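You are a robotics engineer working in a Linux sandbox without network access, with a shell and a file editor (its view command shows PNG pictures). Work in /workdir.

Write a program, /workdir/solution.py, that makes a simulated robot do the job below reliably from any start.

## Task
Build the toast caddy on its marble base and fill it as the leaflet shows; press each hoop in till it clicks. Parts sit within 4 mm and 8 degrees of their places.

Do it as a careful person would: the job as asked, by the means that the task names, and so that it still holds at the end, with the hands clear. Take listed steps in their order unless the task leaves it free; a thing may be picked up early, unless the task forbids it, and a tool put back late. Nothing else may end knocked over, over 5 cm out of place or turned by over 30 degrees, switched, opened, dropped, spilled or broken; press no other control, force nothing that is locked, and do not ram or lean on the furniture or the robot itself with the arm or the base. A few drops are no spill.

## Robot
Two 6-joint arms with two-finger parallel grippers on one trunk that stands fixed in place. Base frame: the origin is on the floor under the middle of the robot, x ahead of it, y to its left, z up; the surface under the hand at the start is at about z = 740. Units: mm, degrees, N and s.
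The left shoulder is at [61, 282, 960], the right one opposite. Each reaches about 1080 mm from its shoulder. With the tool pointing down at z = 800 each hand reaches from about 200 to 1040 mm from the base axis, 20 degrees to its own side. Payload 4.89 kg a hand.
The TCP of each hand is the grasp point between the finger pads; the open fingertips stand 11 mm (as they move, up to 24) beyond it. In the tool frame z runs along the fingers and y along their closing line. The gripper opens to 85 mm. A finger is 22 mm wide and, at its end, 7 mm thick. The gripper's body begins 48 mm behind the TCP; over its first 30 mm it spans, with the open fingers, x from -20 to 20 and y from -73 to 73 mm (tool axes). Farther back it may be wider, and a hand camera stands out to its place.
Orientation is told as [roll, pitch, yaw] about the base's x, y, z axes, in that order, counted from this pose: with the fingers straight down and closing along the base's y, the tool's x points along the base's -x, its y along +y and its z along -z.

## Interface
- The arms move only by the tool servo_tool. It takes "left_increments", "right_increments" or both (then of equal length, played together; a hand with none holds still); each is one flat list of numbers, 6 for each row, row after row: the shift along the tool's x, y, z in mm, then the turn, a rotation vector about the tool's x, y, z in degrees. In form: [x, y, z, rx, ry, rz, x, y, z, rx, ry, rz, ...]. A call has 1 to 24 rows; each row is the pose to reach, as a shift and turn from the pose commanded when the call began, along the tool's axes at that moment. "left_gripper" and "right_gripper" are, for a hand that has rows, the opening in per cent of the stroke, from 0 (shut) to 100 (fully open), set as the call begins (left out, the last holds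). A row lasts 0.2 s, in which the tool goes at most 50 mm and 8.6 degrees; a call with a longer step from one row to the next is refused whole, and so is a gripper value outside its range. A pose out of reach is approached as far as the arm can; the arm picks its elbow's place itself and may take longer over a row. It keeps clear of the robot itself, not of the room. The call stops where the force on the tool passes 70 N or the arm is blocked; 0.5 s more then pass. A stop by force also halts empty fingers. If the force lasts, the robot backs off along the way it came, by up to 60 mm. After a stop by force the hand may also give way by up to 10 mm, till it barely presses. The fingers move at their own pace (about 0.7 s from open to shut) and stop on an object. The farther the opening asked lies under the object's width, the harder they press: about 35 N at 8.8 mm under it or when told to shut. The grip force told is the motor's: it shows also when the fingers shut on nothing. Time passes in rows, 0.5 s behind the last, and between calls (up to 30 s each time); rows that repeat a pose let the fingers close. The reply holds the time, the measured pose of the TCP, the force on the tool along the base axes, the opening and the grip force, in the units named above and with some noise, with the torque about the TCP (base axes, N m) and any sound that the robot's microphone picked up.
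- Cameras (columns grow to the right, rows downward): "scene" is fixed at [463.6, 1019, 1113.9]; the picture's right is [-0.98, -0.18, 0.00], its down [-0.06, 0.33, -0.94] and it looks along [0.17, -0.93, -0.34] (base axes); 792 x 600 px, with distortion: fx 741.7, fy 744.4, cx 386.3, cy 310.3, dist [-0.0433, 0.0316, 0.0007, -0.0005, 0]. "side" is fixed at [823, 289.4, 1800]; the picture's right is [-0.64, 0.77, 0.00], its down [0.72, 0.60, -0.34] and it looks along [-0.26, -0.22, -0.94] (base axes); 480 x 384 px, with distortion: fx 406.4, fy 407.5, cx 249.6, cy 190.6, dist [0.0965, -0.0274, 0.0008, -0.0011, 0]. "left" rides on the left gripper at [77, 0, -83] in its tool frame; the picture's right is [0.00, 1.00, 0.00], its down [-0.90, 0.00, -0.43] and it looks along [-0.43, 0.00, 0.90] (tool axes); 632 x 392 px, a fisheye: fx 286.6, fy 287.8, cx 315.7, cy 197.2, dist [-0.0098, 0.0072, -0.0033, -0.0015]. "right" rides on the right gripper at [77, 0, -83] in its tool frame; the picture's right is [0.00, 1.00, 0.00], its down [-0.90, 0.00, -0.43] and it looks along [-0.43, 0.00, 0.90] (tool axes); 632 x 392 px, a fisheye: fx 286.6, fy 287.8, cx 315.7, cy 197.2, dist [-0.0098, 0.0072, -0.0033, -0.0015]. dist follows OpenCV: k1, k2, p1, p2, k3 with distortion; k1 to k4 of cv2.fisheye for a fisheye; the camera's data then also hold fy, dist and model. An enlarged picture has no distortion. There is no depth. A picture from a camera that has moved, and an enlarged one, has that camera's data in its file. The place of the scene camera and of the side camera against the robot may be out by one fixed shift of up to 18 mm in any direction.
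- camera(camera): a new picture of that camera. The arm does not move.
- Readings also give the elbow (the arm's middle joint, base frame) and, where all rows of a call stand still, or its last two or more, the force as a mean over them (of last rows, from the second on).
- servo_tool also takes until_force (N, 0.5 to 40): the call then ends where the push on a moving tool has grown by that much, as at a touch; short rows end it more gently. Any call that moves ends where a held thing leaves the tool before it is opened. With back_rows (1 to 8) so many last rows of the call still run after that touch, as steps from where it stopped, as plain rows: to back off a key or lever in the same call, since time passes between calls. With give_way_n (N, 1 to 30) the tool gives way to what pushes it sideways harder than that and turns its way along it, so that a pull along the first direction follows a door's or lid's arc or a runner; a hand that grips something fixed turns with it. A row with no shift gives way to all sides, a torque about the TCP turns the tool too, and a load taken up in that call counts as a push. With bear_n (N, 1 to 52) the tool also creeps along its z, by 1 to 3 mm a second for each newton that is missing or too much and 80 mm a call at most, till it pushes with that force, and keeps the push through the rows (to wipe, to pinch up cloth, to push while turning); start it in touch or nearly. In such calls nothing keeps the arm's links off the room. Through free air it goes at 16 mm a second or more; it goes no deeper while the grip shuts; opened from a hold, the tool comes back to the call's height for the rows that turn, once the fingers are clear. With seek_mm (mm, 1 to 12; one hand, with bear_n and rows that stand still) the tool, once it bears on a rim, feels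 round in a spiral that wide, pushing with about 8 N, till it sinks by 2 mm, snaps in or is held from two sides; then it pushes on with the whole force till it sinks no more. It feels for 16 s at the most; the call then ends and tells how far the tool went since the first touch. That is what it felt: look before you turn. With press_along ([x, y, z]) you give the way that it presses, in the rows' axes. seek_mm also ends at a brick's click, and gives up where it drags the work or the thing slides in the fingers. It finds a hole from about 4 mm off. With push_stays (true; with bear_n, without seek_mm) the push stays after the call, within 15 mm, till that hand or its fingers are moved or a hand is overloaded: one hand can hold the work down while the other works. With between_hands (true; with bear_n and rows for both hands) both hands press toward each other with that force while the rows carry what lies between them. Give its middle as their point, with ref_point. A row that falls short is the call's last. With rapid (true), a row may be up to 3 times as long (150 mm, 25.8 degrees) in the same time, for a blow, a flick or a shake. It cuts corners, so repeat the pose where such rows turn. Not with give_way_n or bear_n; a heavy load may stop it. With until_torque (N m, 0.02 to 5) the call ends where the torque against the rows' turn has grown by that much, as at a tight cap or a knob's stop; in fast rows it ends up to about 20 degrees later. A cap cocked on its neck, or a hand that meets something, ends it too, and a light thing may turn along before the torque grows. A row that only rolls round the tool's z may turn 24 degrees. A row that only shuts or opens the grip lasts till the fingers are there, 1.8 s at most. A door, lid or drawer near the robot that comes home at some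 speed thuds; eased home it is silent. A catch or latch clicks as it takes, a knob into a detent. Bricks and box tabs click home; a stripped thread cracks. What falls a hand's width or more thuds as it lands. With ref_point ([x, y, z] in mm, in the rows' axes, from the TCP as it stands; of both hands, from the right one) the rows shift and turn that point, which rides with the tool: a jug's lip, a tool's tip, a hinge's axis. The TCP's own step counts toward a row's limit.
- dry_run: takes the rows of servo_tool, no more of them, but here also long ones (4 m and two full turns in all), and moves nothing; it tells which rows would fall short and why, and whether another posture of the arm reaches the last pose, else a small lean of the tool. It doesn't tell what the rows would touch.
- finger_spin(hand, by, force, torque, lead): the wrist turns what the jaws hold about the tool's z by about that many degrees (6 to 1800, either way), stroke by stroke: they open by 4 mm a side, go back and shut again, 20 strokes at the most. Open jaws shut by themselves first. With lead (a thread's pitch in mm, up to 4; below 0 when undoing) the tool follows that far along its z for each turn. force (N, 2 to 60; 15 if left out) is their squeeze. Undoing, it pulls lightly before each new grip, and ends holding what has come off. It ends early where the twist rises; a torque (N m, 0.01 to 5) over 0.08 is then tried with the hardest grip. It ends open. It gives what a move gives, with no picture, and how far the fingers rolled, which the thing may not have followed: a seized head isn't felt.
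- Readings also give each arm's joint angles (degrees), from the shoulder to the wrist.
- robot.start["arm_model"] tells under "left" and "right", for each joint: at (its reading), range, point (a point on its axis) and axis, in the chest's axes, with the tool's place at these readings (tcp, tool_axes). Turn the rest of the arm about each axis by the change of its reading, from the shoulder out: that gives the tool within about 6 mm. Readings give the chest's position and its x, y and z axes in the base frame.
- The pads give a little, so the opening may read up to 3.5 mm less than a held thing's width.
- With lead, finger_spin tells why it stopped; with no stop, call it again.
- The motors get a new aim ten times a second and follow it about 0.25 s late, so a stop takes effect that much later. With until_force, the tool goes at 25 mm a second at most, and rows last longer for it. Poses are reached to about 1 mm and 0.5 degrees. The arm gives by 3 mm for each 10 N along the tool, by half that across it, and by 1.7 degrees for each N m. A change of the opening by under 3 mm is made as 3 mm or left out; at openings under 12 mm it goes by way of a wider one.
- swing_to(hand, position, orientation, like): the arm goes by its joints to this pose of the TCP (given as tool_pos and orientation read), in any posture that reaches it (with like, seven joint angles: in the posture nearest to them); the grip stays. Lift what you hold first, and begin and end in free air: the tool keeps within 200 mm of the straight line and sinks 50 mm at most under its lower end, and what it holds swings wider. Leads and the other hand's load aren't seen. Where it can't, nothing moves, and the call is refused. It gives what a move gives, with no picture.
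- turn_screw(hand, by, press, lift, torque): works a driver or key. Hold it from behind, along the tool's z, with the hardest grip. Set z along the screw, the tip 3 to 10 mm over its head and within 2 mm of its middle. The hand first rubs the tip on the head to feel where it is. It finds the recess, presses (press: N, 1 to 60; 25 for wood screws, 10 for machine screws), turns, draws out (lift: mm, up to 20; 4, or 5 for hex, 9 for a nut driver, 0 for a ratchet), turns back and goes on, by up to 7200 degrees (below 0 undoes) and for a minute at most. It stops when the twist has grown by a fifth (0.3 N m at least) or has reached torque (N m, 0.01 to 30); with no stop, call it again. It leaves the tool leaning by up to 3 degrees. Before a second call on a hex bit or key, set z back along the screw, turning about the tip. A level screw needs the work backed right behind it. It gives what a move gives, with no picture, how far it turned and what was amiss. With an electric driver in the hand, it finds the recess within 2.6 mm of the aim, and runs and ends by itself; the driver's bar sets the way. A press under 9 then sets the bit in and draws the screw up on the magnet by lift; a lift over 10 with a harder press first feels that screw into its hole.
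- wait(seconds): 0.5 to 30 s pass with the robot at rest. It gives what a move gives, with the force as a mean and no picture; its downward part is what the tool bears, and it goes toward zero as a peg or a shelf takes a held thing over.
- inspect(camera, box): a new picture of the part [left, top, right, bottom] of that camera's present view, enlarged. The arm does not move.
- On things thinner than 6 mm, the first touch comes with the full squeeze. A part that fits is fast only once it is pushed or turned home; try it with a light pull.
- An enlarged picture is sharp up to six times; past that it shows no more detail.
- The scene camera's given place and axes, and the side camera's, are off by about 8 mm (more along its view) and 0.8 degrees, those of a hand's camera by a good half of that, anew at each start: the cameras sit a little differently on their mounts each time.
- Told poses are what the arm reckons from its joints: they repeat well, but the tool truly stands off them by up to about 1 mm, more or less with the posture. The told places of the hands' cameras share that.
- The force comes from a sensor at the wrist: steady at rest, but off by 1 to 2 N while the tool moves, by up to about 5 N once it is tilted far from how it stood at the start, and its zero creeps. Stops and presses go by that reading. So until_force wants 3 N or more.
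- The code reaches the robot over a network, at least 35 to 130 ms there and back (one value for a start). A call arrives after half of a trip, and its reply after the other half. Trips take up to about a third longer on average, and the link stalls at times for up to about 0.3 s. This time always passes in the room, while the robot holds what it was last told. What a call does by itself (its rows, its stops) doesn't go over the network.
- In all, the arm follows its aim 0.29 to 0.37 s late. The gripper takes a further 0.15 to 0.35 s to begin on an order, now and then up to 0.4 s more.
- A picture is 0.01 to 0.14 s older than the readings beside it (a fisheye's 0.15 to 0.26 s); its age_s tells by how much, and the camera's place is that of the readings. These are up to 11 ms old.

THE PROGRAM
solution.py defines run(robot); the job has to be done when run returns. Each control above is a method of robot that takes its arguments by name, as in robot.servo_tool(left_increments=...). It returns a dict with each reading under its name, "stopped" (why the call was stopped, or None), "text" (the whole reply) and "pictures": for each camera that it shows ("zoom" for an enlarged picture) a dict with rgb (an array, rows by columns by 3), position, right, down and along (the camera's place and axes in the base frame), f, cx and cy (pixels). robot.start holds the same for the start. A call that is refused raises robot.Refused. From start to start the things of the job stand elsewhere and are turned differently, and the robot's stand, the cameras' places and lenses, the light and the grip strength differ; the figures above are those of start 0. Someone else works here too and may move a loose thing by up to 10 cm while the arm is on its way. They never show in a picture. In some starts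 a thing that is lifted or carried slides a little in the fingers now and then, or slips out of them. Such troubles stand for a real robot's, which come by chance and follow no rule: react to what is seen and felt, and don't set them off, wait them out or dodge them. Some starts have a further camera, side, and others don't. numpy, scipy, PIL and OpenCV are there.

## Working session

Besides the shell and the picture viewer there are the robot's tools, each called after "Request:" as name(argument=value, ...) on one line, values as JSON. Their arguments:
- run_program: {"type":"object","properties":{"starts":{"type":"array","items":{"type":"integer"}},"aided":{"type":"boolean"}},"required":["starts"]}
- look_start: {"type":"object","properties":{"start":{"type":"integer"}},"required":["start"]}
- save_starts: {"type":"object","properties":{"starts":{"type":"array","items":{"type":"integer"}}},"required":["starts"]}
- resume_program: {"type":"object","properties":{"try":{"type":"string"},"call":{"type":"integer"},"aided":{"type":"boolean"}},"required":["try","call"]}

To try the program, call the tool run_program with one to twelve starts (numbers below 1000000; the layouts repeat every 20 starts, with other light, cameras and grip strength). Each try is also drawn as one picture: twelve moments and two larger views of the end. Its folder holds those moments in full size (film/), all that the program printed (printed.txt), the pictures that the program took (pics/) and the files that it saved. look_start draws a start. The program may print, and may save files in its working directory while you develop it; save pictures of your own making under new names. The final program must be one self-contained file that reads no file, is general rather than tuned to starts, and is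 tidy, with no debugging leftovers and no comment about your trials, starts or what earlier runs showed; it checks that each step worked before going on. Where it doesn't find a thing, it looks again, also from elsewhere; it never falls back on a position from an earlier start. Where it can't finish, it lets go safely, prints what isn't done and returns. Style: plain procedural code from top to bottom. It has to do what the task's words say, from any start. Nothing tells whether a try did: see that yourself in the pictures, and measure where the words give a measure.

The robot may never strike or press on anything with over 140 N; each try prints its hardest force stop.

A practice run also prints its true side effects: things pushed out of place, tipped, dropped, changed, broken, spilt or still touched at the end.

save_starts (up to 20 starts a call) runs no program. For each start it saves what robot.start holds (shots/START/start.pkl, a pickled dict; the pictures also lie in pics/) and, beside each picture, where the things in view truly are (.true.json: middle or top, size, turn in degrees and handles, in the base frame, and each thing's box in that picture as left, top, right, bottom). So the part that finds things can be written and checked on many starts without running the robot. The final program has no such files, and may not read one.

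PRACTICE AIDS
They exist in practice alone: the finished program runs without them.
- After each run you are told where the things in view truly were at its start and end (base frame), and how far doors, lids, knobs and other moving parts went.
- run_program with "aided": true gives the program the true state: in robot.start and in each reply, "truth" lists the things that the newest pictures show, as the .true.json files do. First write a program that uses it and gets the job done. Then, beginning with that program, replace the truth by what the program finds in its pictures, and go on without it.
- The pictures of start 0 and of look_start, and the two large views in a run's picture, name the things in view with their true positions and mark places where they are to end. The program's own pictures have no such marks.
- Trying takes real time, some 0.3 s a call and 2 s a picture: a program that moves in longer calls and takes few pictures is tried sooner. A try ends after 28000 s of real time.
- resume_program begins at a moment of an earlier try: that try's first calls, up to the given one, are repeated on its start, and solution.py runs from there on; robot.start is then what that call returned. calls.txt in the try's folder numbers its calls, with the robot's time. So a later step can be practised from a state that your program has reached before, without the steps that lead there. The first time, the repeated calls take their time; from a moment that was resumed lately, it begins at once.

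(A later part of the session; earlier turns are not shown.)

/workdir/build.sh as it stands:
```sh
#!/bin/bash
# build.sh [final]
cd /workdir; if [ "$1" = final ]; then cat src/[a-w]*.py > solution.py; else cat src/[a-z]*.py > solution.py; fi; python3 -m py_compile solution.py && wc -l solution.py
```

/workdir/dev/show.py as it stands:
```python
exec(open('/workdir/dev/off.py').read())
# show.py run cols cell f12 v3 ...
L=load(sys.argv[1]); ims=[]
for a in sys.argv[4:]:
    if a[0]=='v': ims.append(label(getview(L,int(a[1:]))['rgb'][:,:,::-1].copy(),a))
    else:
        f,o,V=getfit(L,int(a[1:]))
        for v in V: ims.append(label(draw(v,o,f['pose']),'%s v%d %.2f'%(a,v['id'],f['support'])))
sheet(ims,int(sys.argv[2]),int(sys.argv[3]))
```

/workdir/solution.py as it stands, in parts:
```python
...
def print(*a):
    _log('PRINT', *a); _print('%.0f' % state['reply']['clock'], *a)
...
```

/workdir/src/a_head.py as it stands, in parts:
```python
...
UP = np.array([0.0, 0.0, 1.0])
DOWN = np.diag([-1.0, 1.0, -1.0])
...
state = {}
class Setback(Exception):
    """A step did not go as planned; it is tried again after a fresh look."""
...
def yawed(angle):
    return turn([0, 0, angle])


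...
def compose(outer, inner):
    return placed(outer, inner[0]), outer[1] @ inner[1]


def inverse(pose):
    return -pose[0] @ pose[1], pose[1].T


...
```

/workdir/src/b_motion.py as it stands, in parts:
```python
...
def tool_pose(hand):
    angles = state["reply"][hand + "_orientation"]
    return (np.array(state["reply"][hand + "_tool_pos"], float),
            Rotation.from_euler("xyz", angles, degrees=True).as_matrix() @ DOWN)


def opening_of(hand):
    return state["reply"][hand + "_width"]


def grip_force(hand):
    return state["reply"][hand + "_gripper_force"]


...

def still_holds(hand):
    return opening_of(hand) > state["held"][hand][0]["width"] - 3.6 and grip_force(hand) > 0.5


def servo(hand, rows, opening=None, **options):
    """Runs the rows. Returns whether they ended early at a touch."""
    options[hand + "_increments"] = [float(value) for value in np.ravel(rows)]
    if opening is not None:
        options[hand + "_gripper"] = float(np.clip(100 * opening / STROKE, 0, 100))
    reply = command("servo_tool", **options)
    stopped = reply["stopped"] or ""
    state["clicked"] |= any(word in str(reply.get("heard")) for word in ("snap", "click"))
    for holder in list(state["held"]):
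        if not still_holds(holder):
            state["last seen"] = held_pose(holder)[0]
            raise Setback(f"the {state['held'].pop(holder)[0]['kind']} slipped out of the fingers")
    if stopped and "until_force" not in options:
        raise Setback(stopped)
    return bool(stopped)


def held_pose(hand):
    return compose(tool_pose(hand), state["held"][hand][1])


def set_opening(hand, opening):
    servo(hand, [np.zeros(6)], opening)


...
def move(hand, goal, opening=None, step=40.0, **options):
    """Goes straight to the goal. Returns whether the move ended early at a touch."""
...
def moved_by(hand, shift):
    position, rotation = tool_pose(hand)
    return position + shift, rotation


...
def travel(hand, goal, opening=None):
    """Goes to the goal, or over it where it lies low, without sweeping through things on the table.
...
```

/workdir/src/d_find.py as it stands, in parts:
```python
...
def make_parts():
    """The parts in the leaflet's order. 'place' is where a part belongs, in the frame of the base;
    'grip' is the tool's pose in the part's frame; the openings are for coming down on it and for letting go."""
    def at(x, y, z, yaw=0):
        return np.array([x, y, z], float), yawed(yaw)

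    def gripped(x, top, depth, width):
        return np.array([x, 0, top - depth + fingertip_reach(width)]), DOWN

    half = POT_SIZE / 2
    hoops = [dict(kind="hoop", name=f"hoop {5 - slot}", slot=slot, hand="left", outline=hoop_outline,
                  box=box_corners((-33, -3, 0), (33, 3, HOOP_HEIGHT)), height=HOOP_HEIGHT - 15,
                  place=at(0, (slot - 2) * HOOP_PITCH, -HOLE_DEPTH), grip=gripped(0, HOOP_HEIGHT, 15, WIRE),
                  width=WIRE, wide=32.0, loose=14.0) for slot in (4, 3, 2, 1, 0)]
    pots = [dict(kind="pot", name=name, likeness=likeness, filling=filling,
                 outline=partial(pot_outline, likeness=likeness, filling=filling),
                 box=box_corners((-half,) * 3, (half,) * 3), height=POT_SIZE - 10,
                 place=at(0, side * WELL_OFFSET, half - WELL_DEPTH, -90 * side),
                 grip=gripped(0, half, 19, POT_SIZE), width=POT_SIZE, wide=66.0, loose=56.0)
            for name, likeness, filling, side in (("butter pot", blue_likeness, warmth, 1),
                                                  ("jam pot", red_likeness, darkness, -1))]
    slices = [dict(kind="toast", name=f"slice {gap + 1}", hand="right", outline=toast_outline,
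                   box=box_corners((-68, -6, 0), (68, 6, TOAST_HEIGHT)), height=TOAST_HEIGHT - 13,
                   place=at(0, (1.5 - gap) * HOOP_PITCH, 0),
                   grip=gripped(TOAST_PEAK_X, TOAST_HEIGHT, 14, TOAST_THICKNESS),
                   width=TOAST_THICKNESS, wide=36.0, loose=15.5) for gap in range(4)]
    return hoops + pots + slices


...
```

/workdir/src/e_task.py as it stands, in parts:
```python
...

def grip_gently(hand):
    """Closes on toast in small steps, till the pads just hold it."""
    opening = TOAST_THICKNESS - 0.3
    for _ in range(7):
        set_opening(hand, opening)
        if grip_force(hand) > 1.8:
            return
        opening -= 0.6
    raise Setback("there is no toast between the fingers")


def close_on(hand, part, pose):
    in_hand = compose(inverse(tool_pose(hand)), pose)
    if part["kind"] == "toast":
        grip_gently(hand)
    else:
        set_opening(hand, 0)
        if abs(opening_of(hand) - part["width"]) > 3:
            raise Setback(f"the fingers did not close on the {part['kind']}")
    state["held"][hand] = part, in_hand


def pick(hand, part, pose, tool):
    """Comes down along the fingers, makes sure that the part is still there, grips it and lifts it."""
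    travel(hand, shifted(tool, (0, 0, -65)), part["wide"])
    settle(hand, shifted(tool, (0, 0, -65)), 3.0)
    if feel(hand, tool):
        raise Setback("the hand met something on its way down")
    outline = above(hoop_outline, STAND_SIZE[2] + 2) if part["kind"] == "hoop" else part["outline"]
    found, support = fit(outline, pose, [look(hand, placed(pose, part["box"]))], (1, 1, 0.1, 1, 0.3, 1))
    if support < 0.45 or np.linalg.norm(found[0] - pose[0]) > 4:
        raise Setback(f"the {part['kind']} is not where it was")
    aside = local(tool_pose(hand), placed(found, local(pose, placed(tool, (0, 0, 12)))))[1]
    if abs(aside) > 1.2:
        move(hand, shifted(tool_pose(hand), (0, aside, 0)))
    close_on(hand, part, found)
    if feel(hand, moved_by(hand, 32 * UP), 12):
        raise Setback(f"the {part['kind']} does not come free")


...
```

```bash
cd /workdir && for s in 6 7 8 10 11 12; do echo == $s; grep -A2 -E "^TOAST [01]" runs/005_start$s/printed.txt | grep held | sed -E 's/.* toast (\[[^]]*\]).* w ([0-9.]+) ([0-9.]+) F.*/\1 w \2 f \3/' | tr '\n' ';'; echo; done; grep -n -A12 "^def servo" runs/005_start6/solution.py; grep -c . runs/012_start4/log.txt; awk '/> install \[.slice 3/{c++} c>=1' runs/012_start4/log.txt | grep -E "right_gripper|FIT|PRINT" | sed -E 's/\[[^]]*\]//g' | cut -c1-120 | sed -n 38,75p
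```

```text
== 6
[ 7.   0.6 41.4] w 9.2 f 4.8;[ 7.2  0.2 41.5] w 9.2 f 4.4;[ 7.4 -0.4 52.2] w 11.1 f 1.3;[ 7.  -0.3 52. ] w 11.1 f 0.7;
== 7
[ 6.7 -0.4 41.5] w 10.8 f 1.3;[ 6.4 -0.4 41.2] w 10.8 f 1.2;[ 7.  -0.2 52.4] w 11.2 f 0.2;[ 7.2 -0.1 52.8] w 11.2 f 1.1;
== 8

== 10
[ 6.6 -0.5 42.6] w 11.2 f 0.7;[ 7.1 -0.7 42.5] w 11.2 f 0.7;[ 5.6  0.  51.3] w 10.9 f 1.7;[ 6.1  0.  51.2] w 10.9 f 1.2;
== 11
[ 6.8 -0.2 42.6] w 10.8 f 0.9;[ 7.4  0.1 42.8] w 10.8 f 0.9;[ 7.9  0.3 52.7] w 8.8 f 6.2;[ 7.9  0.3 52.3] w 9.2 f 6.2;
== 12
[ 7.2 -0.4 42.2] w 11.2 f 1.2;[ 6.9 -0.2 43. ] w 11.2 f 0.3;[ 7.4  0.5 51. ] w 10.9 f 0.9;[ 7.2  0.5 51. ] w 10.9 f 1.3;
13:def servo(h,rows,grip=None,**kw):
14-    p,R=pose(h)
15-    a={h+'_increments':[float(x) for x in np.ravel(rows)]}
16-    if grip is not None: a[h+'_gripper']=float(np.clip(grip/85*100,0,100))
17-    r=S['r']=S['robot'].servo_tool(**a,**kw)
18-    S[h+'cmd']=(p+R@np.array(rows[-1][:3],float),R@Rot.from_rotvec(rows[-1][3:],degrees=True).as_matrix())
19-    ex=[k for k in r if not k.startswith(('left_','right_','chest','text','truth','pictures','clock','stopped','left joints','right joints'))]
20-    if r['stopped'] or ex: print('   !',r['clock'],r['stopped'],[(k,r[k]) for k in ex])
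21-    if r['stopped'] or any('touch' in k for k in ex): S[h+'cmd']=meas(h)
22-    if S.get('held'):
23-        m=meas(h); c=[t for t in truth(S['held'])]
24-        if c:
25-            t=min(c,key=lambda t:np.linalg.norm(t['centre']-m[0]))
446
 615.1 #224   servo right 5 {'right_gripper': 100.0}   F  w 85.2 0.0   
 615.1 #225 FIT41 toast_in_rack toast_outline  sup 0.54   delta   ERR  true yaw -4.0 tilt 12
 615.1 #225 FIT42 toast_in_rack toast_outline  sup 0.82   delta   ERR  true yaw -4.0 tilt 0
 616.9 #226   servo right 5 {'right_gripper': 42.4}   F  w 36.0 0.1   
 620.6 #228 FIT43 pick toast_outline  sup 0.57   delta   ERR  true yaw -4.0 tilt 0
 623.6 #230   servo right 1 {'right_gripper': 13.8}   F  w 12.0 0.1   
 624.5 #231   servo right 1 {'right_gripper': 13.1}   F  w 12.0 0.0   
 626.2 #232   servo right 1 {'right_gripper': 12.4}   F  w 10.8 0.1   
 627.8 #233   servo right 1 {'right_gripper': 11.6}   F  w 10.0 0.1   
 628.7 #234   servo right 1 {'right_gripper': 10.9}   F  w 10.0 0.1   
 629.6 #235   servo right 1 {'right_gripper': 10.2}   F  w 10.0 0.1   
 631.2 #236   servo right 1 {'right_gripper': 9.5}   F  w 8.4 0.2   
 631.2 #236 PRINT slice 3: there is no toast between the fingers
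 632.5 #237   servo right 1 {'right_gripper': 18.2}   F  w 15.2 0.1   
 635.7 #239   servo right 5 {'right_gripper': 100.0}   F  w 85.2 0.0   
 635.7 #240 FIT44 toast_in_rack toast_outline  sup 0.53   delta   ERR  true yaw -4.0 tilt 12
 635.7 #240 FIT45 toast_in_rack toast_outline  sup 0.82   delta   ERR  true yaw -4.0 tilt 0
 637.5 #241   servo right 5 {'right_gripper': 42.4}   F  w 36.8 0.1   
 641.2 #243 FIT46 pick toast_outline  sup 0.55   delta   ERR  true yaw -4.0 tilt 0
 643.9 #245   servo right 1 {'right_gripper': 13.8}   F  w 11.6 0.0   
 644.8 #246   servo right 1 {'right_gripper': 13.1}   F  w 11.6 0.0   
 646.4 #247   servo right 1 {'right_gripper': 12.4}   F  w 10.8 0.0   
 647.3 #248   servo right 1 {'right_gripper': 11.6}   F  w 10.8 0.0   
 648.8 #249   servo right 1 {'right_gripper': 10.9}   F  w 9.6 0.1   
 649.7 #250   servo right 1 {'right_gripper': 10.2}   F  w 9.6 0.1   
 650.6 #251   servo right 1 {'right_gripper': 9.5}   F  w 9.6 0.1   
 650.6 #251 PRINT slice 3: there is no toast between the fingers
 650.6 #251 PRINT not done: slice 3
 653.8 #253   servo right 5 {'right_gripper': 100.0}   F  w 84.8 0.0   
 653.8 #254 FIT47 toast_in_rack toast_outline  sup 0.53   delta   ERR  true yaw -4.0 tilt 12
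 653.8 #254 FIT48 toast_in_rack toast_outline  sup 0.83   delta   ERR  true yaw -4.0 tilt 0
 655.6 #255   servo right 5 {'right_gripper': 42.4}   F  w 36.0 0.0   
 659.6 #257 FIT49 pick toast_outline  sup 0.58   delta   ERR  true yaw -4.0 tilt 0
 662.5 #259   servo right 1 {'right_gripper': 13.8}   F  w 12.0 0.1   
 664.0 #260   servo right 1 {'right_gripper': 13.1}   F  w 11.6 0.1   
 665.6 #261   servo right 1 {'right_gripper': 12.4}   F  w 10.4 0.1   
 666.5 #262   servo right 1 {'right_gripper': 11.6}   F  w 10.4 0.0   
 668.1 #263   servo right 1 {'right_gripper': 10.9}   F  w 9.2 0.0   
```

```bash
cd /workdir && python3 dev/mkresume.py && cat > dev/x_toast.py <<'E'
def run(robot):
    state.clear(); state.update(robot=robot, reply=dict(robot.start), table=740., held={}, clicked=False)
    T=sorted([t for t in robot.start['truth'] if 'toast' in t['name']],key=lambda t:-t['centre'][1]); h='right'; first=True
    def near(c):
        L=[t for t in state['reply']['truth'] if 'toast' in t['name']]
        return min(L,key=lambda t:np.linalg.norm(np.array(t['centre'])-c))
    for t,target in zip(T,TARGETS):
        c=np.array(t['centre']); R=yawed(t['yaw']); tool=(c+R@[7,0,0]+[0,0,38-14+24],R@DOWN)
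        travel(h,tool,30); move(h,tool,step=15); out=[]
        for i in range(6):
            try:
                set_opening(h,target); a=(opening_of(h),grip_force(h))
                move(h,moved_by(h,15*UP),step=8); dz=near(c)['centre'][2]-c[2]; b=(opening_of(h),grip_force(h))
                move(h,moved_by(h,-15*UP),step=8)
                out.append('%.1f/%.1f>%.1f/%.1f dz%d'%(*a,*b,dz))
                set_opening(h,20)
            except Setback as e:
                out.append('X '+str(e)[-90:-45]); set_opening(h,20); move(h,tool,step=8)
        print(target,' | '.join(out))
    print(near(c))
E
mk(){ cat src/a_head.py src/b_motion.py dev/x_toast.py > solution.py; echo "TARGETS=$1" >> solution.py; }; mk "[11.6,11.1,10.6,10.1]"; python3 -m py_compile solution.py
```

```text
(no output)
```

Request:
run_program(starts=[3,4,6,7], aided=true)

```text
start 3: the program ran to its end; ended at 158 s after 107 calls; force stops 0; side effects: none; picture: runs/013_start3/film.png
truly, at the start (base frame, mm): marble caddy base middle [568.0, 26.0, 751.0], turned 0.0 degrees; red jam pot middle [675.0, 174.0, 767.0], turned -171.0 degrees; blue butter pot middle [640.0, 258.0, 772.0], turned 98.0 degrees; toast triangle middle [575.0, -156.0, 788.0], turned 0.0 degrees; toast triangle middle [575.0, -222.0, 788.0], turned 0.0 degrees; toast triangle middle [575.0, -288.0, 788.0], turned 0.0 degrees; toast triangle middle [575.0, -354.0, 788.0], turned 0.0 degrees; copper hoop middle [530.0, 445.0, 783.0], turned 0.0 degrees; copper hoop middle [530.0, 395.0, 783.0], turned 0.0 degrees; copper hoop middle [530.0, 345.0, 783.0], turned 0.0 degrees; copper hoop middle [530.0, 295.0, 783.0], turned 0.0 degrees; copper hoop middle [530.0, 245.0, 783.0],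 turned 0.0 degrees; black parts board middle [590.0, 345.0, 752.0], turned -90.0 degrees; blue cooling board middle [594.0, -255.0, 759.0], turned -90.0 degrees; leaflet middle [860.0, 24.0, 873.0], turned -90.0 degrees; napkin middle [576.0, -520.0, 763.0], its own corners [[583.0, -535.0, 741.0], [639.0, -601.0, 745.0], [652.0, -529.0, 771.0], [457.0, -433.0, 743.0]], 23% lying open
truly, at the end (base frame, mm): marble caddy base middle [568.0, 26.0, 751.0], turned 0.0 degrees; red jam pot middle [675.0, 174.0, 767.0], turned -171.0 degrees; blue butter pot middle [640.0, 258.0, 772.0], turned 98.0 degrees; toast triangle middle [575.0, -156.0, 788.0], turned 0.0 degrees; toast triangle middle [574.0, -222.0, 788.0], turned 0.0 degrees; toast triangle middle [575.0, -288.0, 788.0], turned 0.0 degrees; toast triangle middle [575.0, -354.0, 788.0], turned 0.0 degrees; copper hoop middle [530.0, 445.0, 783.0], turned 0.0 degrees; copper hoop middle [530.0, 395.0, 783.0], turned 0.0 degrees; copper hoop middle [530.0, 345.0, 783.0], turned 0.0 degrees; copper hoop middle [530.0, 295.0, 783.0], turned 0.0 degrees; copper hoop middle [530.0, 245.0, 783.0], turned 0.0 degrees; blue cooling board middle [594.0, -255.0, 759.0], turned -90.0 degrees; napkin middle [576.0, -520.0, 763.0], its own corners [[583.0, -535.0, 741.0], [639.0, -601.0, 745.0], [652.0, -529.0, 771.0], [457.0, -433.0, 743.0]], 23% lying open; black parts board middle [590.0, 345.0, 752.0], turned -90.0 degrees; leaflet middle [860.0, 24.0, 873.0], turned -90.0 degrees
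11.6 11.5/0.1>11.5/0.1 dz0 | 11.5/0.0>11.5/0.1 dz0 | 11.5/0.2>11.5/0.1 dz0 | 11.5/0.0>11.5/0.0 dz0 | 11.5/0.1>11.5/0.1 dz0 | 11.5/0.0>11.5/0.0 dz0
11.1 11.2/0.8>10.8/0.9 dz15 | 11.2/0.9>11.2/1.1 dz14 | 11.5/0.7>11.5/1.1 dz15 | 11.5/0.2>11.5/0.0 dz15 | 11.5/0.0>11.5/0.2 dz0 | 11.5/0.1>11.5/0.1 dz0
10.6 10.8/0.4>10.8/1.0 dz14 | 11.2/0.6>11.2/1.0 dz14 | 11.2/0.6>11.2/1.2 dz15 | 10.8/1.2>10.8/1.2 dz14 | 11.2/1.6>10.8/1.5 dz14 | 11.2/0.9>11.2/1.1 dz14
10.1 10.8/1.1>10.8/1.4 dz15 | 8.7/7.9>8.7/8.3 dz15 | 10.8/1.1>10.8/0.5 dz15 | 10.8/1.2>10.8/0.4 dz15 | 9.9/2.1>9.9/2.1 dz14 | 10.5/1.4>10.5/1.0 dz15
{'name': 'toast triangle', 'centre': [575.0, -354.0, 788.0], 'size': [135.0, 12.0, 76.0], 'yaw': 0.0, 'tilt': 0, 'foot_top_z': [750.0, 826.0]}

start 4: the program ran to its end; ended at 154 s after 107 calls; force stops 0; side effects: none; picture: runs/013_start4/film.png
truly, at the start (base frame, mm): marble caddy base middle [645.0, -5.0, 751.0], turned 11.0 degrees; red jam pot middle [501.0, 173.0, 762.0], turned 91.0 degrees; blue butter pot middle [529.0, 255.0, 768.0], turned 83.0 degrees; toast triangle middle [665.0, -202.0, 788.0], turned -3.0 degrees; toast triangle middle [661.0, -268.0, 788.0], turned -3.0 degrees; toast triangle middle [657.0, -334.0, 788.0], turned -3.0 degrees; toast triangle middle [653.0, -400.0, 788.0], turned -3.0 degrees; copper hoop middle [634.0, 385.0, 783.0], turned 0.0 degrees; copper hoop middle [634.0, 335.0, 783.0], turned 0.0 degrees; copper hoop middle [634.0, 285.0, 783.0], turned 0.0 degrees; copper hoop middle [634.0, 235.0, 783.0], turned 0.0 degrees; copper hoop middle [634.0, 185.0, 783.0], turned 0.0 degrees; blue cooling board middle [678.0, -302.0, 759.0], turned -93.0 degrees; black parts board middle [694.0,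 285.0, 752.0], turned -90.0 degrees; napkin middle [676.0, -570.0, 763.0], its own corners [[683.0, -585.0, 741.0], [739.0, -651.0, 745.0], [752.0, -579.0, 771.0], [557.0, -483.0, 743.0]], 23% lying open
truly, at the end (base frame, mm): marble caddy base middle [645.0, -5.0, 751.0], turned 11.0 degrees; red jam pot middle [501.0, 173.0, 762.0], turned 91.0 degrees; blue butter pot middle [529.0, 255.0, 768.0], turned 83.0 degrees; toast triangle middle [665.0, -202.0, 788.0], turned -3.0 degrees; toast triangle middle [661.0, -268.0, 788.0], turned -3.0 degrees; toast triangle middle [657.0, -334.0, 788.0], turned -3.0 degrees; toast triangle middle [653.0, -400.0, 788.0], turned -3.0 degrees; copper hoop middle [634.0, 385.0, 783.0], turned 0.0 degrees; copper hoop middle [634.0, 335.0, 783.0], turned 0.0 degrees; copper hoop middle [634.0, 285.0, 783.0], turned 0.0 degrees; copper hoop middle [634.0, 235.0, 783.0], turned 0.0 degrees; copper hoop middle [634.0, 185.0, 783.0], turned 0.0 degrees; blue cooling board middle [678.0, -302.0, 759.0], turned -93.0 degrees; napkin middle [676.0, -570.0, 763.0], its own corners [[683.0, -585.0, 741.0], [739.0, -651.0, 745.0], [752.0, -579.0, 771.0], [557.0, -483.0, 743.0]], 23% lying open; black parts board middle [694.0, 285.0, 752.0], turned -90.0 degrees
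11.6 11.6/0.1>11.6/0.0 dz0 | 11.6/0.1>11.6/0.2 dz0 | 11.6/0.1>11.6/0.0 dz0 | 11.6/0.1>11.6/0.1 dz0 | 11.6/0.2>11.6/0.0 dz0 | 11.6/0.1>11.6/0.1 dz0
11.1 11.2/0.8>11.2/1.2 dz14 | 11.6/0.7>11.6/0.3 dz15 | 11.6/0.1>11.6/0.0 dz0 | 11.6/0.1>11.6/0.0 dz0 | 11.6/0.0>11.6/0.1 dz0 | 11.6/0.0>11.6/0.2 dz0
10.6 11.2/0.9>11.2/0.6 dz15 | 11.6/0.8>11.6/1.2 dz15 | 10.8/1.0>10.8/1.7 dz15 | 11.2/1.5>11.2/0.4 dz14 | 10.8/1.1>10.8/1.6 dz15 | 11.2/0.7>11.2/1.3 dz15
10.1 10.8/1.1>10.8/0.8 dz15 | 9.2/6.5>9.2/6.8 dz15 | 10.4/1.5>10.4/1.1 dz15 | 9.2/6.4>9.2/6.3 dz15 | 10.4/1.6>10.4/1.5 dz15 | 10.8/1.1>10.8/1.1 dz15
{'name': 'toast triangle', 'centre': [653.0, -400.0, 788.0], 'size': [135.0, 12.0, 76.0], 'yaw': -3.0, 'tilt': 0, 'foot_top_z': [750.0, 826.0]}

start 6: the program ran to its end; ended at 159 s after 107 calls; force stops 0; side effects: none; picture: runs/013_start6/film.png
truly, at the start (base frame, mm): marble caddy base middle [644.0, -2.0, 751.0], turned 7.0 degrees; red jam pot middle [697.0, 245.0, 772.0], turned 61.0 degrees; blue butter pot middle [705.0, 413.0, 772.0], turned 85.0 degrees; toast triangle middle [596.0, -202.0, 788.0], turned 4.0 degrees; toast triangle middle [601.0, -267.0, 788.0], turned 4.0 degrees; toast triangle middle [606.0, -333.0, 788.0], turned 4.0 degrees; toast triangle middle [612.0, -399.0, 788.0], turned 4.0 degrees; copper hoop middle [584.0, 385.0, 783.0], turned 0.0 degrees; copper hoop middle [584.0, 335.0, 783.0], turned 0.0 degrees; copper hoop middle [584.0, 285.0, 783.0], turned 0.0 degrees; copper hoop middle [584.0, 235.0, 783.0], turned 0.0 degrees; copper hoop middle [584.0, 185.0, 783.0], turned 0.0 degrees; blue cooling board middle [623.0, -299.0, 759.0], turned -86.0 degrees; black parts board middle [644.0, 285.0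, 752.0], turned -90.0 degrees; napkin middle [627.0, -570.0, 763.0], its own corners [[633.0, -585.0, 741.0], [690.0, -651.0, 745.0], [702.0, -579.0, 771.0], [507.0, -483.0, 743.0]], 23% lying open; leaflet middle [896.0, -10.0, 873.0], turned -90.0 degrees
truly, at the end (base frame, mm): marble caddy base middle [644.0, -2.0, 751.0], turned 7.0 degrees; red jam pot middle [697.0, 245.0, 772.0], turned 61.0 degrees; blue butter pot middle [705.0, 413.0, 772.0], turned 85.0 degrees; toast triangle middle [596.0, -201.0, 788.0], turned 4.0 degrees; toast triangle middle [601.0, -267.0, 788.0], turned 4.0 degrees; toast triangle middle [606.0, -333.0, 788.0], turned 4.0 degrees; toast triangle middle [611.0, -399.0, 788.0], turned 4.0 degrees; copper hoop middle [584.0, 385.0, 783.0], turned 0.0 degrees; copper hoop middle [584.0, 335.0, 783.0], turned 0.0 degrees; copper hoop middle [584.0, 285.0, 783.0], turned 0.0 degrees; copper hoop middle [584.0, 235.0, 783.0], turned 0.0 degrees; copper hoop middle [584.0, 185.0, 783.0], turned 0.0 degrees; blue cooling board middle [623.0, -299.0, 759.0], turned -86.0 degrees; napkin middle [627.0, -570.0, 763.0], its own corners [[633.0, -585.0, 741.0], [690.0, -651.0, 745.0], [702.0, -579.0, 771.0], [507.0, -483.0, 743.0]], 23% lying open; black parts board middle [644.0, 285.0, 752.0], turned -90.0 degrees; leaflet middle [896.0, -10.0, 873.0], turned -90.0 degrees
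11.6 12.0/0.0>12.0/0.1 dz0 | 12.0/0.1>12.0/0.0 dz0 | 12.0/0.0>12.0/0.0 dz0 | 12.0/0.0>12.0/0.1 dz0 | 12.0/0.1>12.0/0.1 dz0 | 12.0/0.1>12.0/0.1 dz0
11.1 11.5/1.0>11.1/0.7 dz15 | 11.5/0.7>11.5/0.1 dz15 | 11.5/0.3>11.5/0.1 dz0 | 11.5/0.1>11.5/0.1 dz0 | 11.5/0.1>11.5/0.0 dz0 | 11.5/0.1>11.5/0.1 dz0
10.6 10.7/0.6>10.7/1.0 dz15 | 11.1/0.8>11.1/0.8 dz15 | 10.7/0.8>10.7/0.8 dz15 | 11.1/1.3>11.1/1.1 dz14 | 11.1/0.9>11.1/0.1 dz15 | 10.7/1.0>10.7/0.9 dz14
10.1 10.1/2.0>10.1/2.3 dz15 | 10.5/1.5>10.5/0.8 dz15 | 8.8/7.4>8.8/7.1 dz14 | 10.7/1.1>10.7/1.2 dz14 | 10.1/1.4>10.1/1.1 dz15 | 10.1/1.3>10.1/0.9 dz15
{'name': 'toast triangle', 'centre': [611.0, -399.0, 788.0], 'size': [135.0, 12.0, 76.0], 'yaw': 4.0, 'tilt': 0, 'foot_top_z': [750.0, 826.0]}

start 7: the program ran to its end; ended at 161 s after 107 calls; force stops 0; side effects: none; picture: runs/013_start7/film.png
truly, at the start (base frame, mm): marble caddy base middle [675.0, 37.0, 751.0], turned 8.0 degrees; red jam pot middle [720.0, 389.0, 772.0], turned 104.0 degrees; blue butter pot middle [600.0, 519.0, 762.0], turned -23.0 degrees; toast triangle middle [675.0, -156.0, 788.0], turned 0.0 degrees; toast triangle middle [675.0, -222.0, 788.0], turned 0.0 degrees; toast triangle middle [675.0, -288.0, 788.0], turned 0.0 degrees; toast triangle middle [675.0, -354.0, 788.0], turned 0.0 degrees; copper hoop middle [634.0, 435.0, 783.0], turned 0.0 degrees; copper hoop middle [634.0, 385.0, 783.0], turned 0.0 degrees; copper hoop middle [634.0, 335.0, 783.0], turned 0.0 degrees; copper hoop middle [634.0, 285.0, 783.0], turned 0.0 degrees; copper hoop middle [634.0, 235.0, 783.0], turned 0.0 degrees; black parts board middle [694.0, 335.0, 752.0], turned -90.0 degrees; blue cooling board middle [694.0, -255.0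, 759.0], turned -90.0 degrees; napkin middle [676.0, -520.0, 763.0], its own corners [[683.0, -535.0, 741.0], [739.0, -601.0, 745.0], [752.0, -529.0, 771.0], [557.0, -433.0, 743.0]], 23% lying open
truly, at the end (base frame, mm): marble caddy base middle [675.0, 37.0, 751.0], turned 8.0 degrees; red jam pot middle [720.0, 389.0, 772.0], turned 104.0 degrees; blue butter pot middle [600.0, 519.0, 762.0], turned -23.0 degrees; toast triangle middle [675.0, -156.0, 788.0], turned 0.0 degrees; toast triangle middle [675.0, -222.0, 788.0], turned 0.0 degrees; toast triangle middle [675.0, -288.0, 788.0], turned 0.0 degrees; toast triangle middle [675.0, -354.0, 788.0], turned 0.0 degrees; copper hoop middle [634.0, 435.0, 783.0], turned 0.0 degrees; copper hoop middle [634.0, 385.0, 783.0], turned 0.0 degrees; copper hoop middle [634.0, 335.0, 783.0], turned 0.0 degrees; copper hoop middle [634.0, 285.0, 783.0], turned 0.0 degrees; copper hoop middle [634.0, 235.0, 783.0], turned 0.0 degrees; blue cooling board middle [694.0, -255.0, 759.0], turned -90.0 degrees; napkin middle [676.0, -520.0, 763.0], its own corners [[683.0, -535.0, 741.0], [739.0, -601.0, 745.0], [752.0, -529.0, 771.0], [557.0, -433.0, 743.0]], 23% lying open; black parts board middle [694.0, 335.0, 752.0], turned -90.0 degrees
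11.6 11.5/0.9>11.5/0.7 dz15 | 11.5/0.1>11.5/0.1 dz0 | 11.5/0.2>11.5/0.0 dz0 | 11.5/0.0>11.5/0.1 dz0 | 11.5/0.0>11.5/0.1 dz0 | 11.5/0.0>11.5/0.1 dz0
11.1 11.5/0.1>11.5/0.0 dz0 | 11.5/0.1>11.5/0.0 dz0 | 11.5/0.1>11.5/0.1 dz0 | 11.5/0.0>11.5/0.3 dz0 | 11.5/0.0>11.5/0.1 dz0 | 11.5/0.1>11.5/0.2 dz0
10.6 10.8/1.4>10.8/0.8 dz15 | 11.2/1.2>11.2/0.9 dz15 | 10.8/1.0>10.8/1.3 dz15 | 11.2/1.5>11.2/0.9 dz15 | 11.2/0.5>11.2/1.4 dz15 | 10.8/1.1>10.8/1.1 dz15
10.1 10.3/2.1>10.3/2.3 dz15 | 10.8/1.3>10.8/0.9 dz15 | 9.2/7.2>9.2/7.1 dz15 | 10.3/1.9>10.3/1.9 dz14 | 8.8/8.6>8.8/9.0 dz14 | 10.8/1.0>10.8/0.7 dz14
{'name': 'toast triangle', 'centre': [675.0, -354.0, 788.0], 'size': [135.0, 12.0, 76.0], 'yaw': 0.0, 'tilt': 0, 'foot_top_z': [750.0, 826.0]}
```

```bash
cd /workdir && python3 - <<'E'
p='src/e_task.py'; s=open(p).read()
a=s.index('def grip_gently'); b=s.index('def pick')
s=s[:a]+'''def close_on(hand, part, pose):
    """Toast is gripped in a single stroke to just under its thickness; a further small step would crush it."""
    in_hand = compose(inverse(tool_pose(hand)), pose)
    set_opening(hand, part["tight"])
    if abs(opening_of(hand) - part["width"]) > 3.5:
        raise Setback(f"the fingers did not close on the {part['kind']}")
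    state["held"][hand] = part, in_hand


'''+s[b:]
open(p,'w').write(s)
p='src/d_find.py'; s=open(p).read()
s=s.replace("wide=32.0, loose","wide=32.0, tight=0.0, loose").replace("wide=66.0, loose","wide=66.0, tight=0.0, loose").replace("wide=36.0, loose","wide=30.0, tight=10.7, loose")
open(p,'w').write(s)
p='src/b_motion.py'; s=open(p).read()
s=s.replace('''def still_holds(hand):
    return opening_of(hand) > state["held"][hand][0]["width"] - 3.6 and grip_force(hand) > 0.5


''','')
s=s.replace('''    for holder in list(state["held"]):
        if not still_holds(holder):
            state["last seen"] = held_pose(holder)[0]
            raise Setback(f"the {state['held'].pop(holder)[0]['kind']} slipped out of the fingers")
''','''    for holder, (part, _) in list(state["held"].items()):
        if opening_of(holder) < part["width"] - 3.6 or (holder == hand and "left the tool" in stopped):
            state["last seen"] = held_pose(holder)[0]
            del state["held"][holder]
            raise Setback(f"the {part['kind']} slipped out of the fingers")
''')
open(p,'w').write(s)
E
python3 dev/mkresume.py 010_start4 7; ./build.sh
```

```text
1418 solution.py
```

Request:
resume_program(try="012_start4", call=209, aided=true)

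```text
start 4: the program ran to its end; ended at 485 s after 85 calls; force stops 0; side effects: none; picture: runs/014_start4/film.png
truly, at the start (base frame, mm): marble caddy base middle [645.0, -5.0, 751.0], turned 11.0 degrees; red jam pot middle [501.0, 173.0, 762.0], turned 91.0 degrees; blue butter pot middle [529.0, 255.0, 768.0], turned 83.0 degrees; toast triangle middle [665.0, -202.0, 788.0], turned -3.0 degrees; toast triangle middle [661.0, -268.0, 788.0], turned -3.0 degrees; toast triangle middle [657.0, -334.0, 788.0], turned -3.0 degrees; toast triangle middle [653.0, -400.0, 788.0], turned -3.0 degrees; copper hoop middle [634.0, 385.0, 783.0], turned 0.0 degrees; copper hoop middle [634.0, 335.0, 783.0], turned 0.0 degrees; copper hoop middle [634.0, 285.0, 783.0], turned 0.0 degrees; copper hoop middle [634.0, 235.0, 783.0], turned 0.0 degrees; copper hoop middle [634.0, 185.0, 783.0], turned 0.0 degrees; blue cooling board middle [678.0, -302.0, 759.0], turned -93.0 degrees; black parts board middle [694.0, 285.0, 752.0], turned -90.0 degrees; napkin middle [676.0, -570.0, 763.0], its own corners [[683.0, -585.0, 741.0], [739.0, -651.0, 745.0], [752.0, -579.0, 771.0], [557.0, -483.0, 743.0]], 23% lying open
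truly, at the end (base frame, mm): marble caddy base middle [645.0, -5.0, 751.0], turned 11.0 degrees; red jam pot middle [661.0, -86.0, 768.0], turned 179.0 degrees; blue butter pot middle [629.0, 77.0, 768.0], turned 2.0 degrees; toast triangle middle [639.0, 31.0, 800.0], turned 11.0 degrees; toast triangle middle [642.0, 8.0, 800.0], turned 11.0 degrees; toast triangle middle [647.0, -16.0, 800.0], turned 11.0 degrees; toast triangle middle [652.0, -41.0, 800.0], turned 11.0 degrees; copper hoop middle [654.0, -52.0, 779.0], turned 11.0 degrees; copper hoop middle [649.0, -29.0, 779.0], turned 11.0 degrees; copper hoop middle [645.0, -5.0, 779.0], turned 11.0 degrees; copper hoop middle [640.0, 19.0, 779.0], turned 11.0 degrees; copper hoop middle [636.0, 42.0, 779.0], turned 11.0 degrees; napkin middle [676.0, -570.0, 763.0], its own corners [[683.0, -585.0, 741.0], [739.0, -651.0, 745.0], [752.0, -579.0, 771.0], [557.0, -483.0, 743.0]], 23% lying open; blue cooling board middle [678.0, -302.0, 759.0], turned -93.0 degrees; black parts board middle [694.0, 285.0, 752.0], turned -90.0 degrees
```

```bash
cd /workdir && grep -E "FIT.*toast_outline|until_force|PRINT" runs/014_start4/log.txt | cut -c1-200 | head -24; K=$(grep -E "measure_in_hand toast|check_seat toast" runs/014_start4/log.txt | sed -E 's/.*FIT([0-9]+).*/f\1/' | sed -n '1p;2p;$p' | tr '\n' ' '); echo $K; python3 dev/show.py 014_start4 3 600 $K
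```

```text
 363.6 #5 FIT0 toast_in_rack toast_outline [3] sup 0.85 [664.7, -201.8, 749.8] [1.0, -0.2, -3.8] delta [1.6, 2.2, 0.1] [1.0, -0.2, 0.2] ERR [-0.5, -0.5, -0.2] true yaw -3.0 tilt 0
 369.3 #7   servo right 15 {'until_force': 5.0} [672.3, -204.3, 836.7] [1.1, -0.1, -3.9] F [-0.2, -0.4, 0.8] w 30.0 0.0   
 369.3 #8 FIT1 pick toast_outline [4] sup 0.96 [662.5, -201.9, 749.8] [0.3, -0.3, -3.6] delta [-2.2, -0.2, -0.1] [-0.8, -0.1, 0.1] ERR [-2.7, -0.1, -0.2] true yaw -3.0 tilt 0
 373.2 #10   servo right 9 {'until_force': 12} [671.2, -204.2, 868.2] [1.1, -0.1, -3.9] F [0.5, -0.8, -0.2] w 11.2 0.6   
 382.0 #15   servo right 4 {'until_force': 5.0} [648.6, 30.8, 929.0] [0.9, -0.1, 10.5] F [0.4, -0.5, 0.4] w 11.2 1.0   
 382.0 #17 FIT5 measure_in_hand toast_outline [6, 7] sup 0.81 [639.7, 30.4, 842.8] [0.8, -0.1, 10.5] delta [1.2, -0.3, 0.8] [0.8, 0.2, -0.3] ERR [-1.2, -0.2, 0.8] true yaw 11.0 tilt 1
 388.1 #19   servo right 19 {'until_force': 5.0} [646.9, 32.1, 848.0] [0.1, 0.3, 10.5] F [0.7, -1.7, 1.0] w 11.2 0.2   
 390.5 #23 FIT8 check_seat toast_outline [8, 9] sup 0.88 [638.9, 30.2, 761.9] [-0.2, -2.1, 9.9] delta [1.5, -0.5, 0.1] [-0.2, -2.1, -0.6] ERR [-1.5, -0.9, -0.1] true yaw 11.0 tilt 0
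 393.6 #25 FIT9 toast_in_rack toast_outline [10] sup 0.07 [670.7, -212.6, 749.7] [4.6, -0.3, -0.0] delta [8.3, -8.1, -0.1] [4.6, -0.3, 4.0] ERR [9.5, 52.3, -0.4] true yaw -3.0 tilt 0
 393.6 #25 FIT10 toast_in_rack toast_outline [10] sup 0.96 [659.1, -267.4, 749.8] [1.0, -0.1, -3.4] delta [0.6, 2.4, 0.1] [1.0, -0.1, 0.6] ERR [-2.0, -0.1, -0.2] true yaw -3.0 tilt 0
 399.2 #27   servo right 15 {'until_force': 5.0} [666.0, -269.2, 835.9] [1.0, -0.1, -3.5] F [0.6, -0.7, 1.0] w 29.6 0.0   
 399.2 #28 FIT11 pick toast_outline [11] sup 0.94 [658.0, -267.7, 749.8] [0.5, -0.2, -3.6] delta [-1.1, -0.3, -0.1] [-0.5, -0.1, -0.1] ERR [-3.1, 0.0, -0.2] true yaw -3.0 tilt 0
 403.4 #30   servo right 9 {'until_force': 12} [666.0, -269.3, 868.0] [1.0, -0.1, -3.5] F [0.5, -0.1, 0.1] w 11.2 1.5   
 410.5 #35   servo right 4 {'until_force': 5.0} [651.0, 8.0, 928.4] [0.3, 0.1, 10.7] F [0.5, -0.1, 0.8] w 11.2 0.5   
 410.5 #37 FIT15 measure_in_hand toast_outline [13, 14] sup 0.80 [644.6, 6.2, 843.5] [0.3, 0.3, 10.4] delta [1.7, -0.6, 1.2] [0.5, 0.3, -0.2] ERR [-0.2, -0.9, 1.5] true yaw 11.0 tilt 0
 416.6 #39   servo right 19 {'until_force': 5.0} [647.9, 8.8, 846.8] [0.3, 0.1, 10.7] F [-0.3, -1.4, 2.0] w 10.8 0.9   
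 419.4 #43 FIT18 check_seat toast_outline [15, 16] sup 0.83 [641.6, 8.1, 762.4] [0.1, -2.4, 10.9] delta [-0.0, 1.4, 0.7] [0.1, -2.4, 0.3] ERR [-2.0, -0.3, 0.4] true yaw 11.0 tilt 0
 422.5 #45 FIT19 toast_in_rack toast_outline [17] sup 0.05 [664.1, -211.0, 749.7] [6.5, -0.0, -3.2] delta [1.6, -7.0, -0.0] [6.5, -0.0, 0.8] ERR [6.8, 118.7, -0.5] true yaw -3.0 tilt 0
 422.5 #45 FIT20 toast_in_rack toast_outline [17] sup 0.07 [657.8, -277.6, 749.5] [0.0, -0.1, -3.3] delta [0.0, -7.9, -0.2] [0.0, -0.1, 0.7] ERR [0.8, 56.4, -0.5] true yaw -3.0 tilt 0
 422.5 #45 FIT21 toast_in_rack toast_outline [17] sup 0.96 [653.9, -334.2, 749.8] [-0.5, -0.1, -3.8] delta [0.1, 1.4, 0.1] [-0.5, -0.1, 0.2] ERR [-3.1, 0.1, -0.2] true yaw -3.0 tilt 0
 428.3 #47   servo right 16 {'until_force': 5.0} [660.9, -333.6, 835.6] [-0.5, 0.0, -4.0] F [-0.1, -0.6, 0.1] w 29.6 0.1   
 428.3 #48 FIT22 pick toast_outline [18] sup 0.94 [654.3, -333.8, 749.8] [0.1, -0.2, -3.9] delta [0.4, 0.5, -0.0] [0.6, -0.0, -0.1] ERR [-2.8, 0.1, -0.2] true yaw -3.0 tilt 0
 432.2 #50   servo right 9 {'until_force': 12} [660.9, -333.6, 867.4] [-0.5, 0.0, -4.0] F [0.8, -1.3, -0.5] w 11.2 1.0   
 439.6 #55   servo right 4 {'until_force': 5.0} [653.2, -15.5, 928.7] [-0.7, 0.1, 10.8] F [1.0, -1.2, 0.4] w 11.2 0.9   
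f5 f8 f41
```

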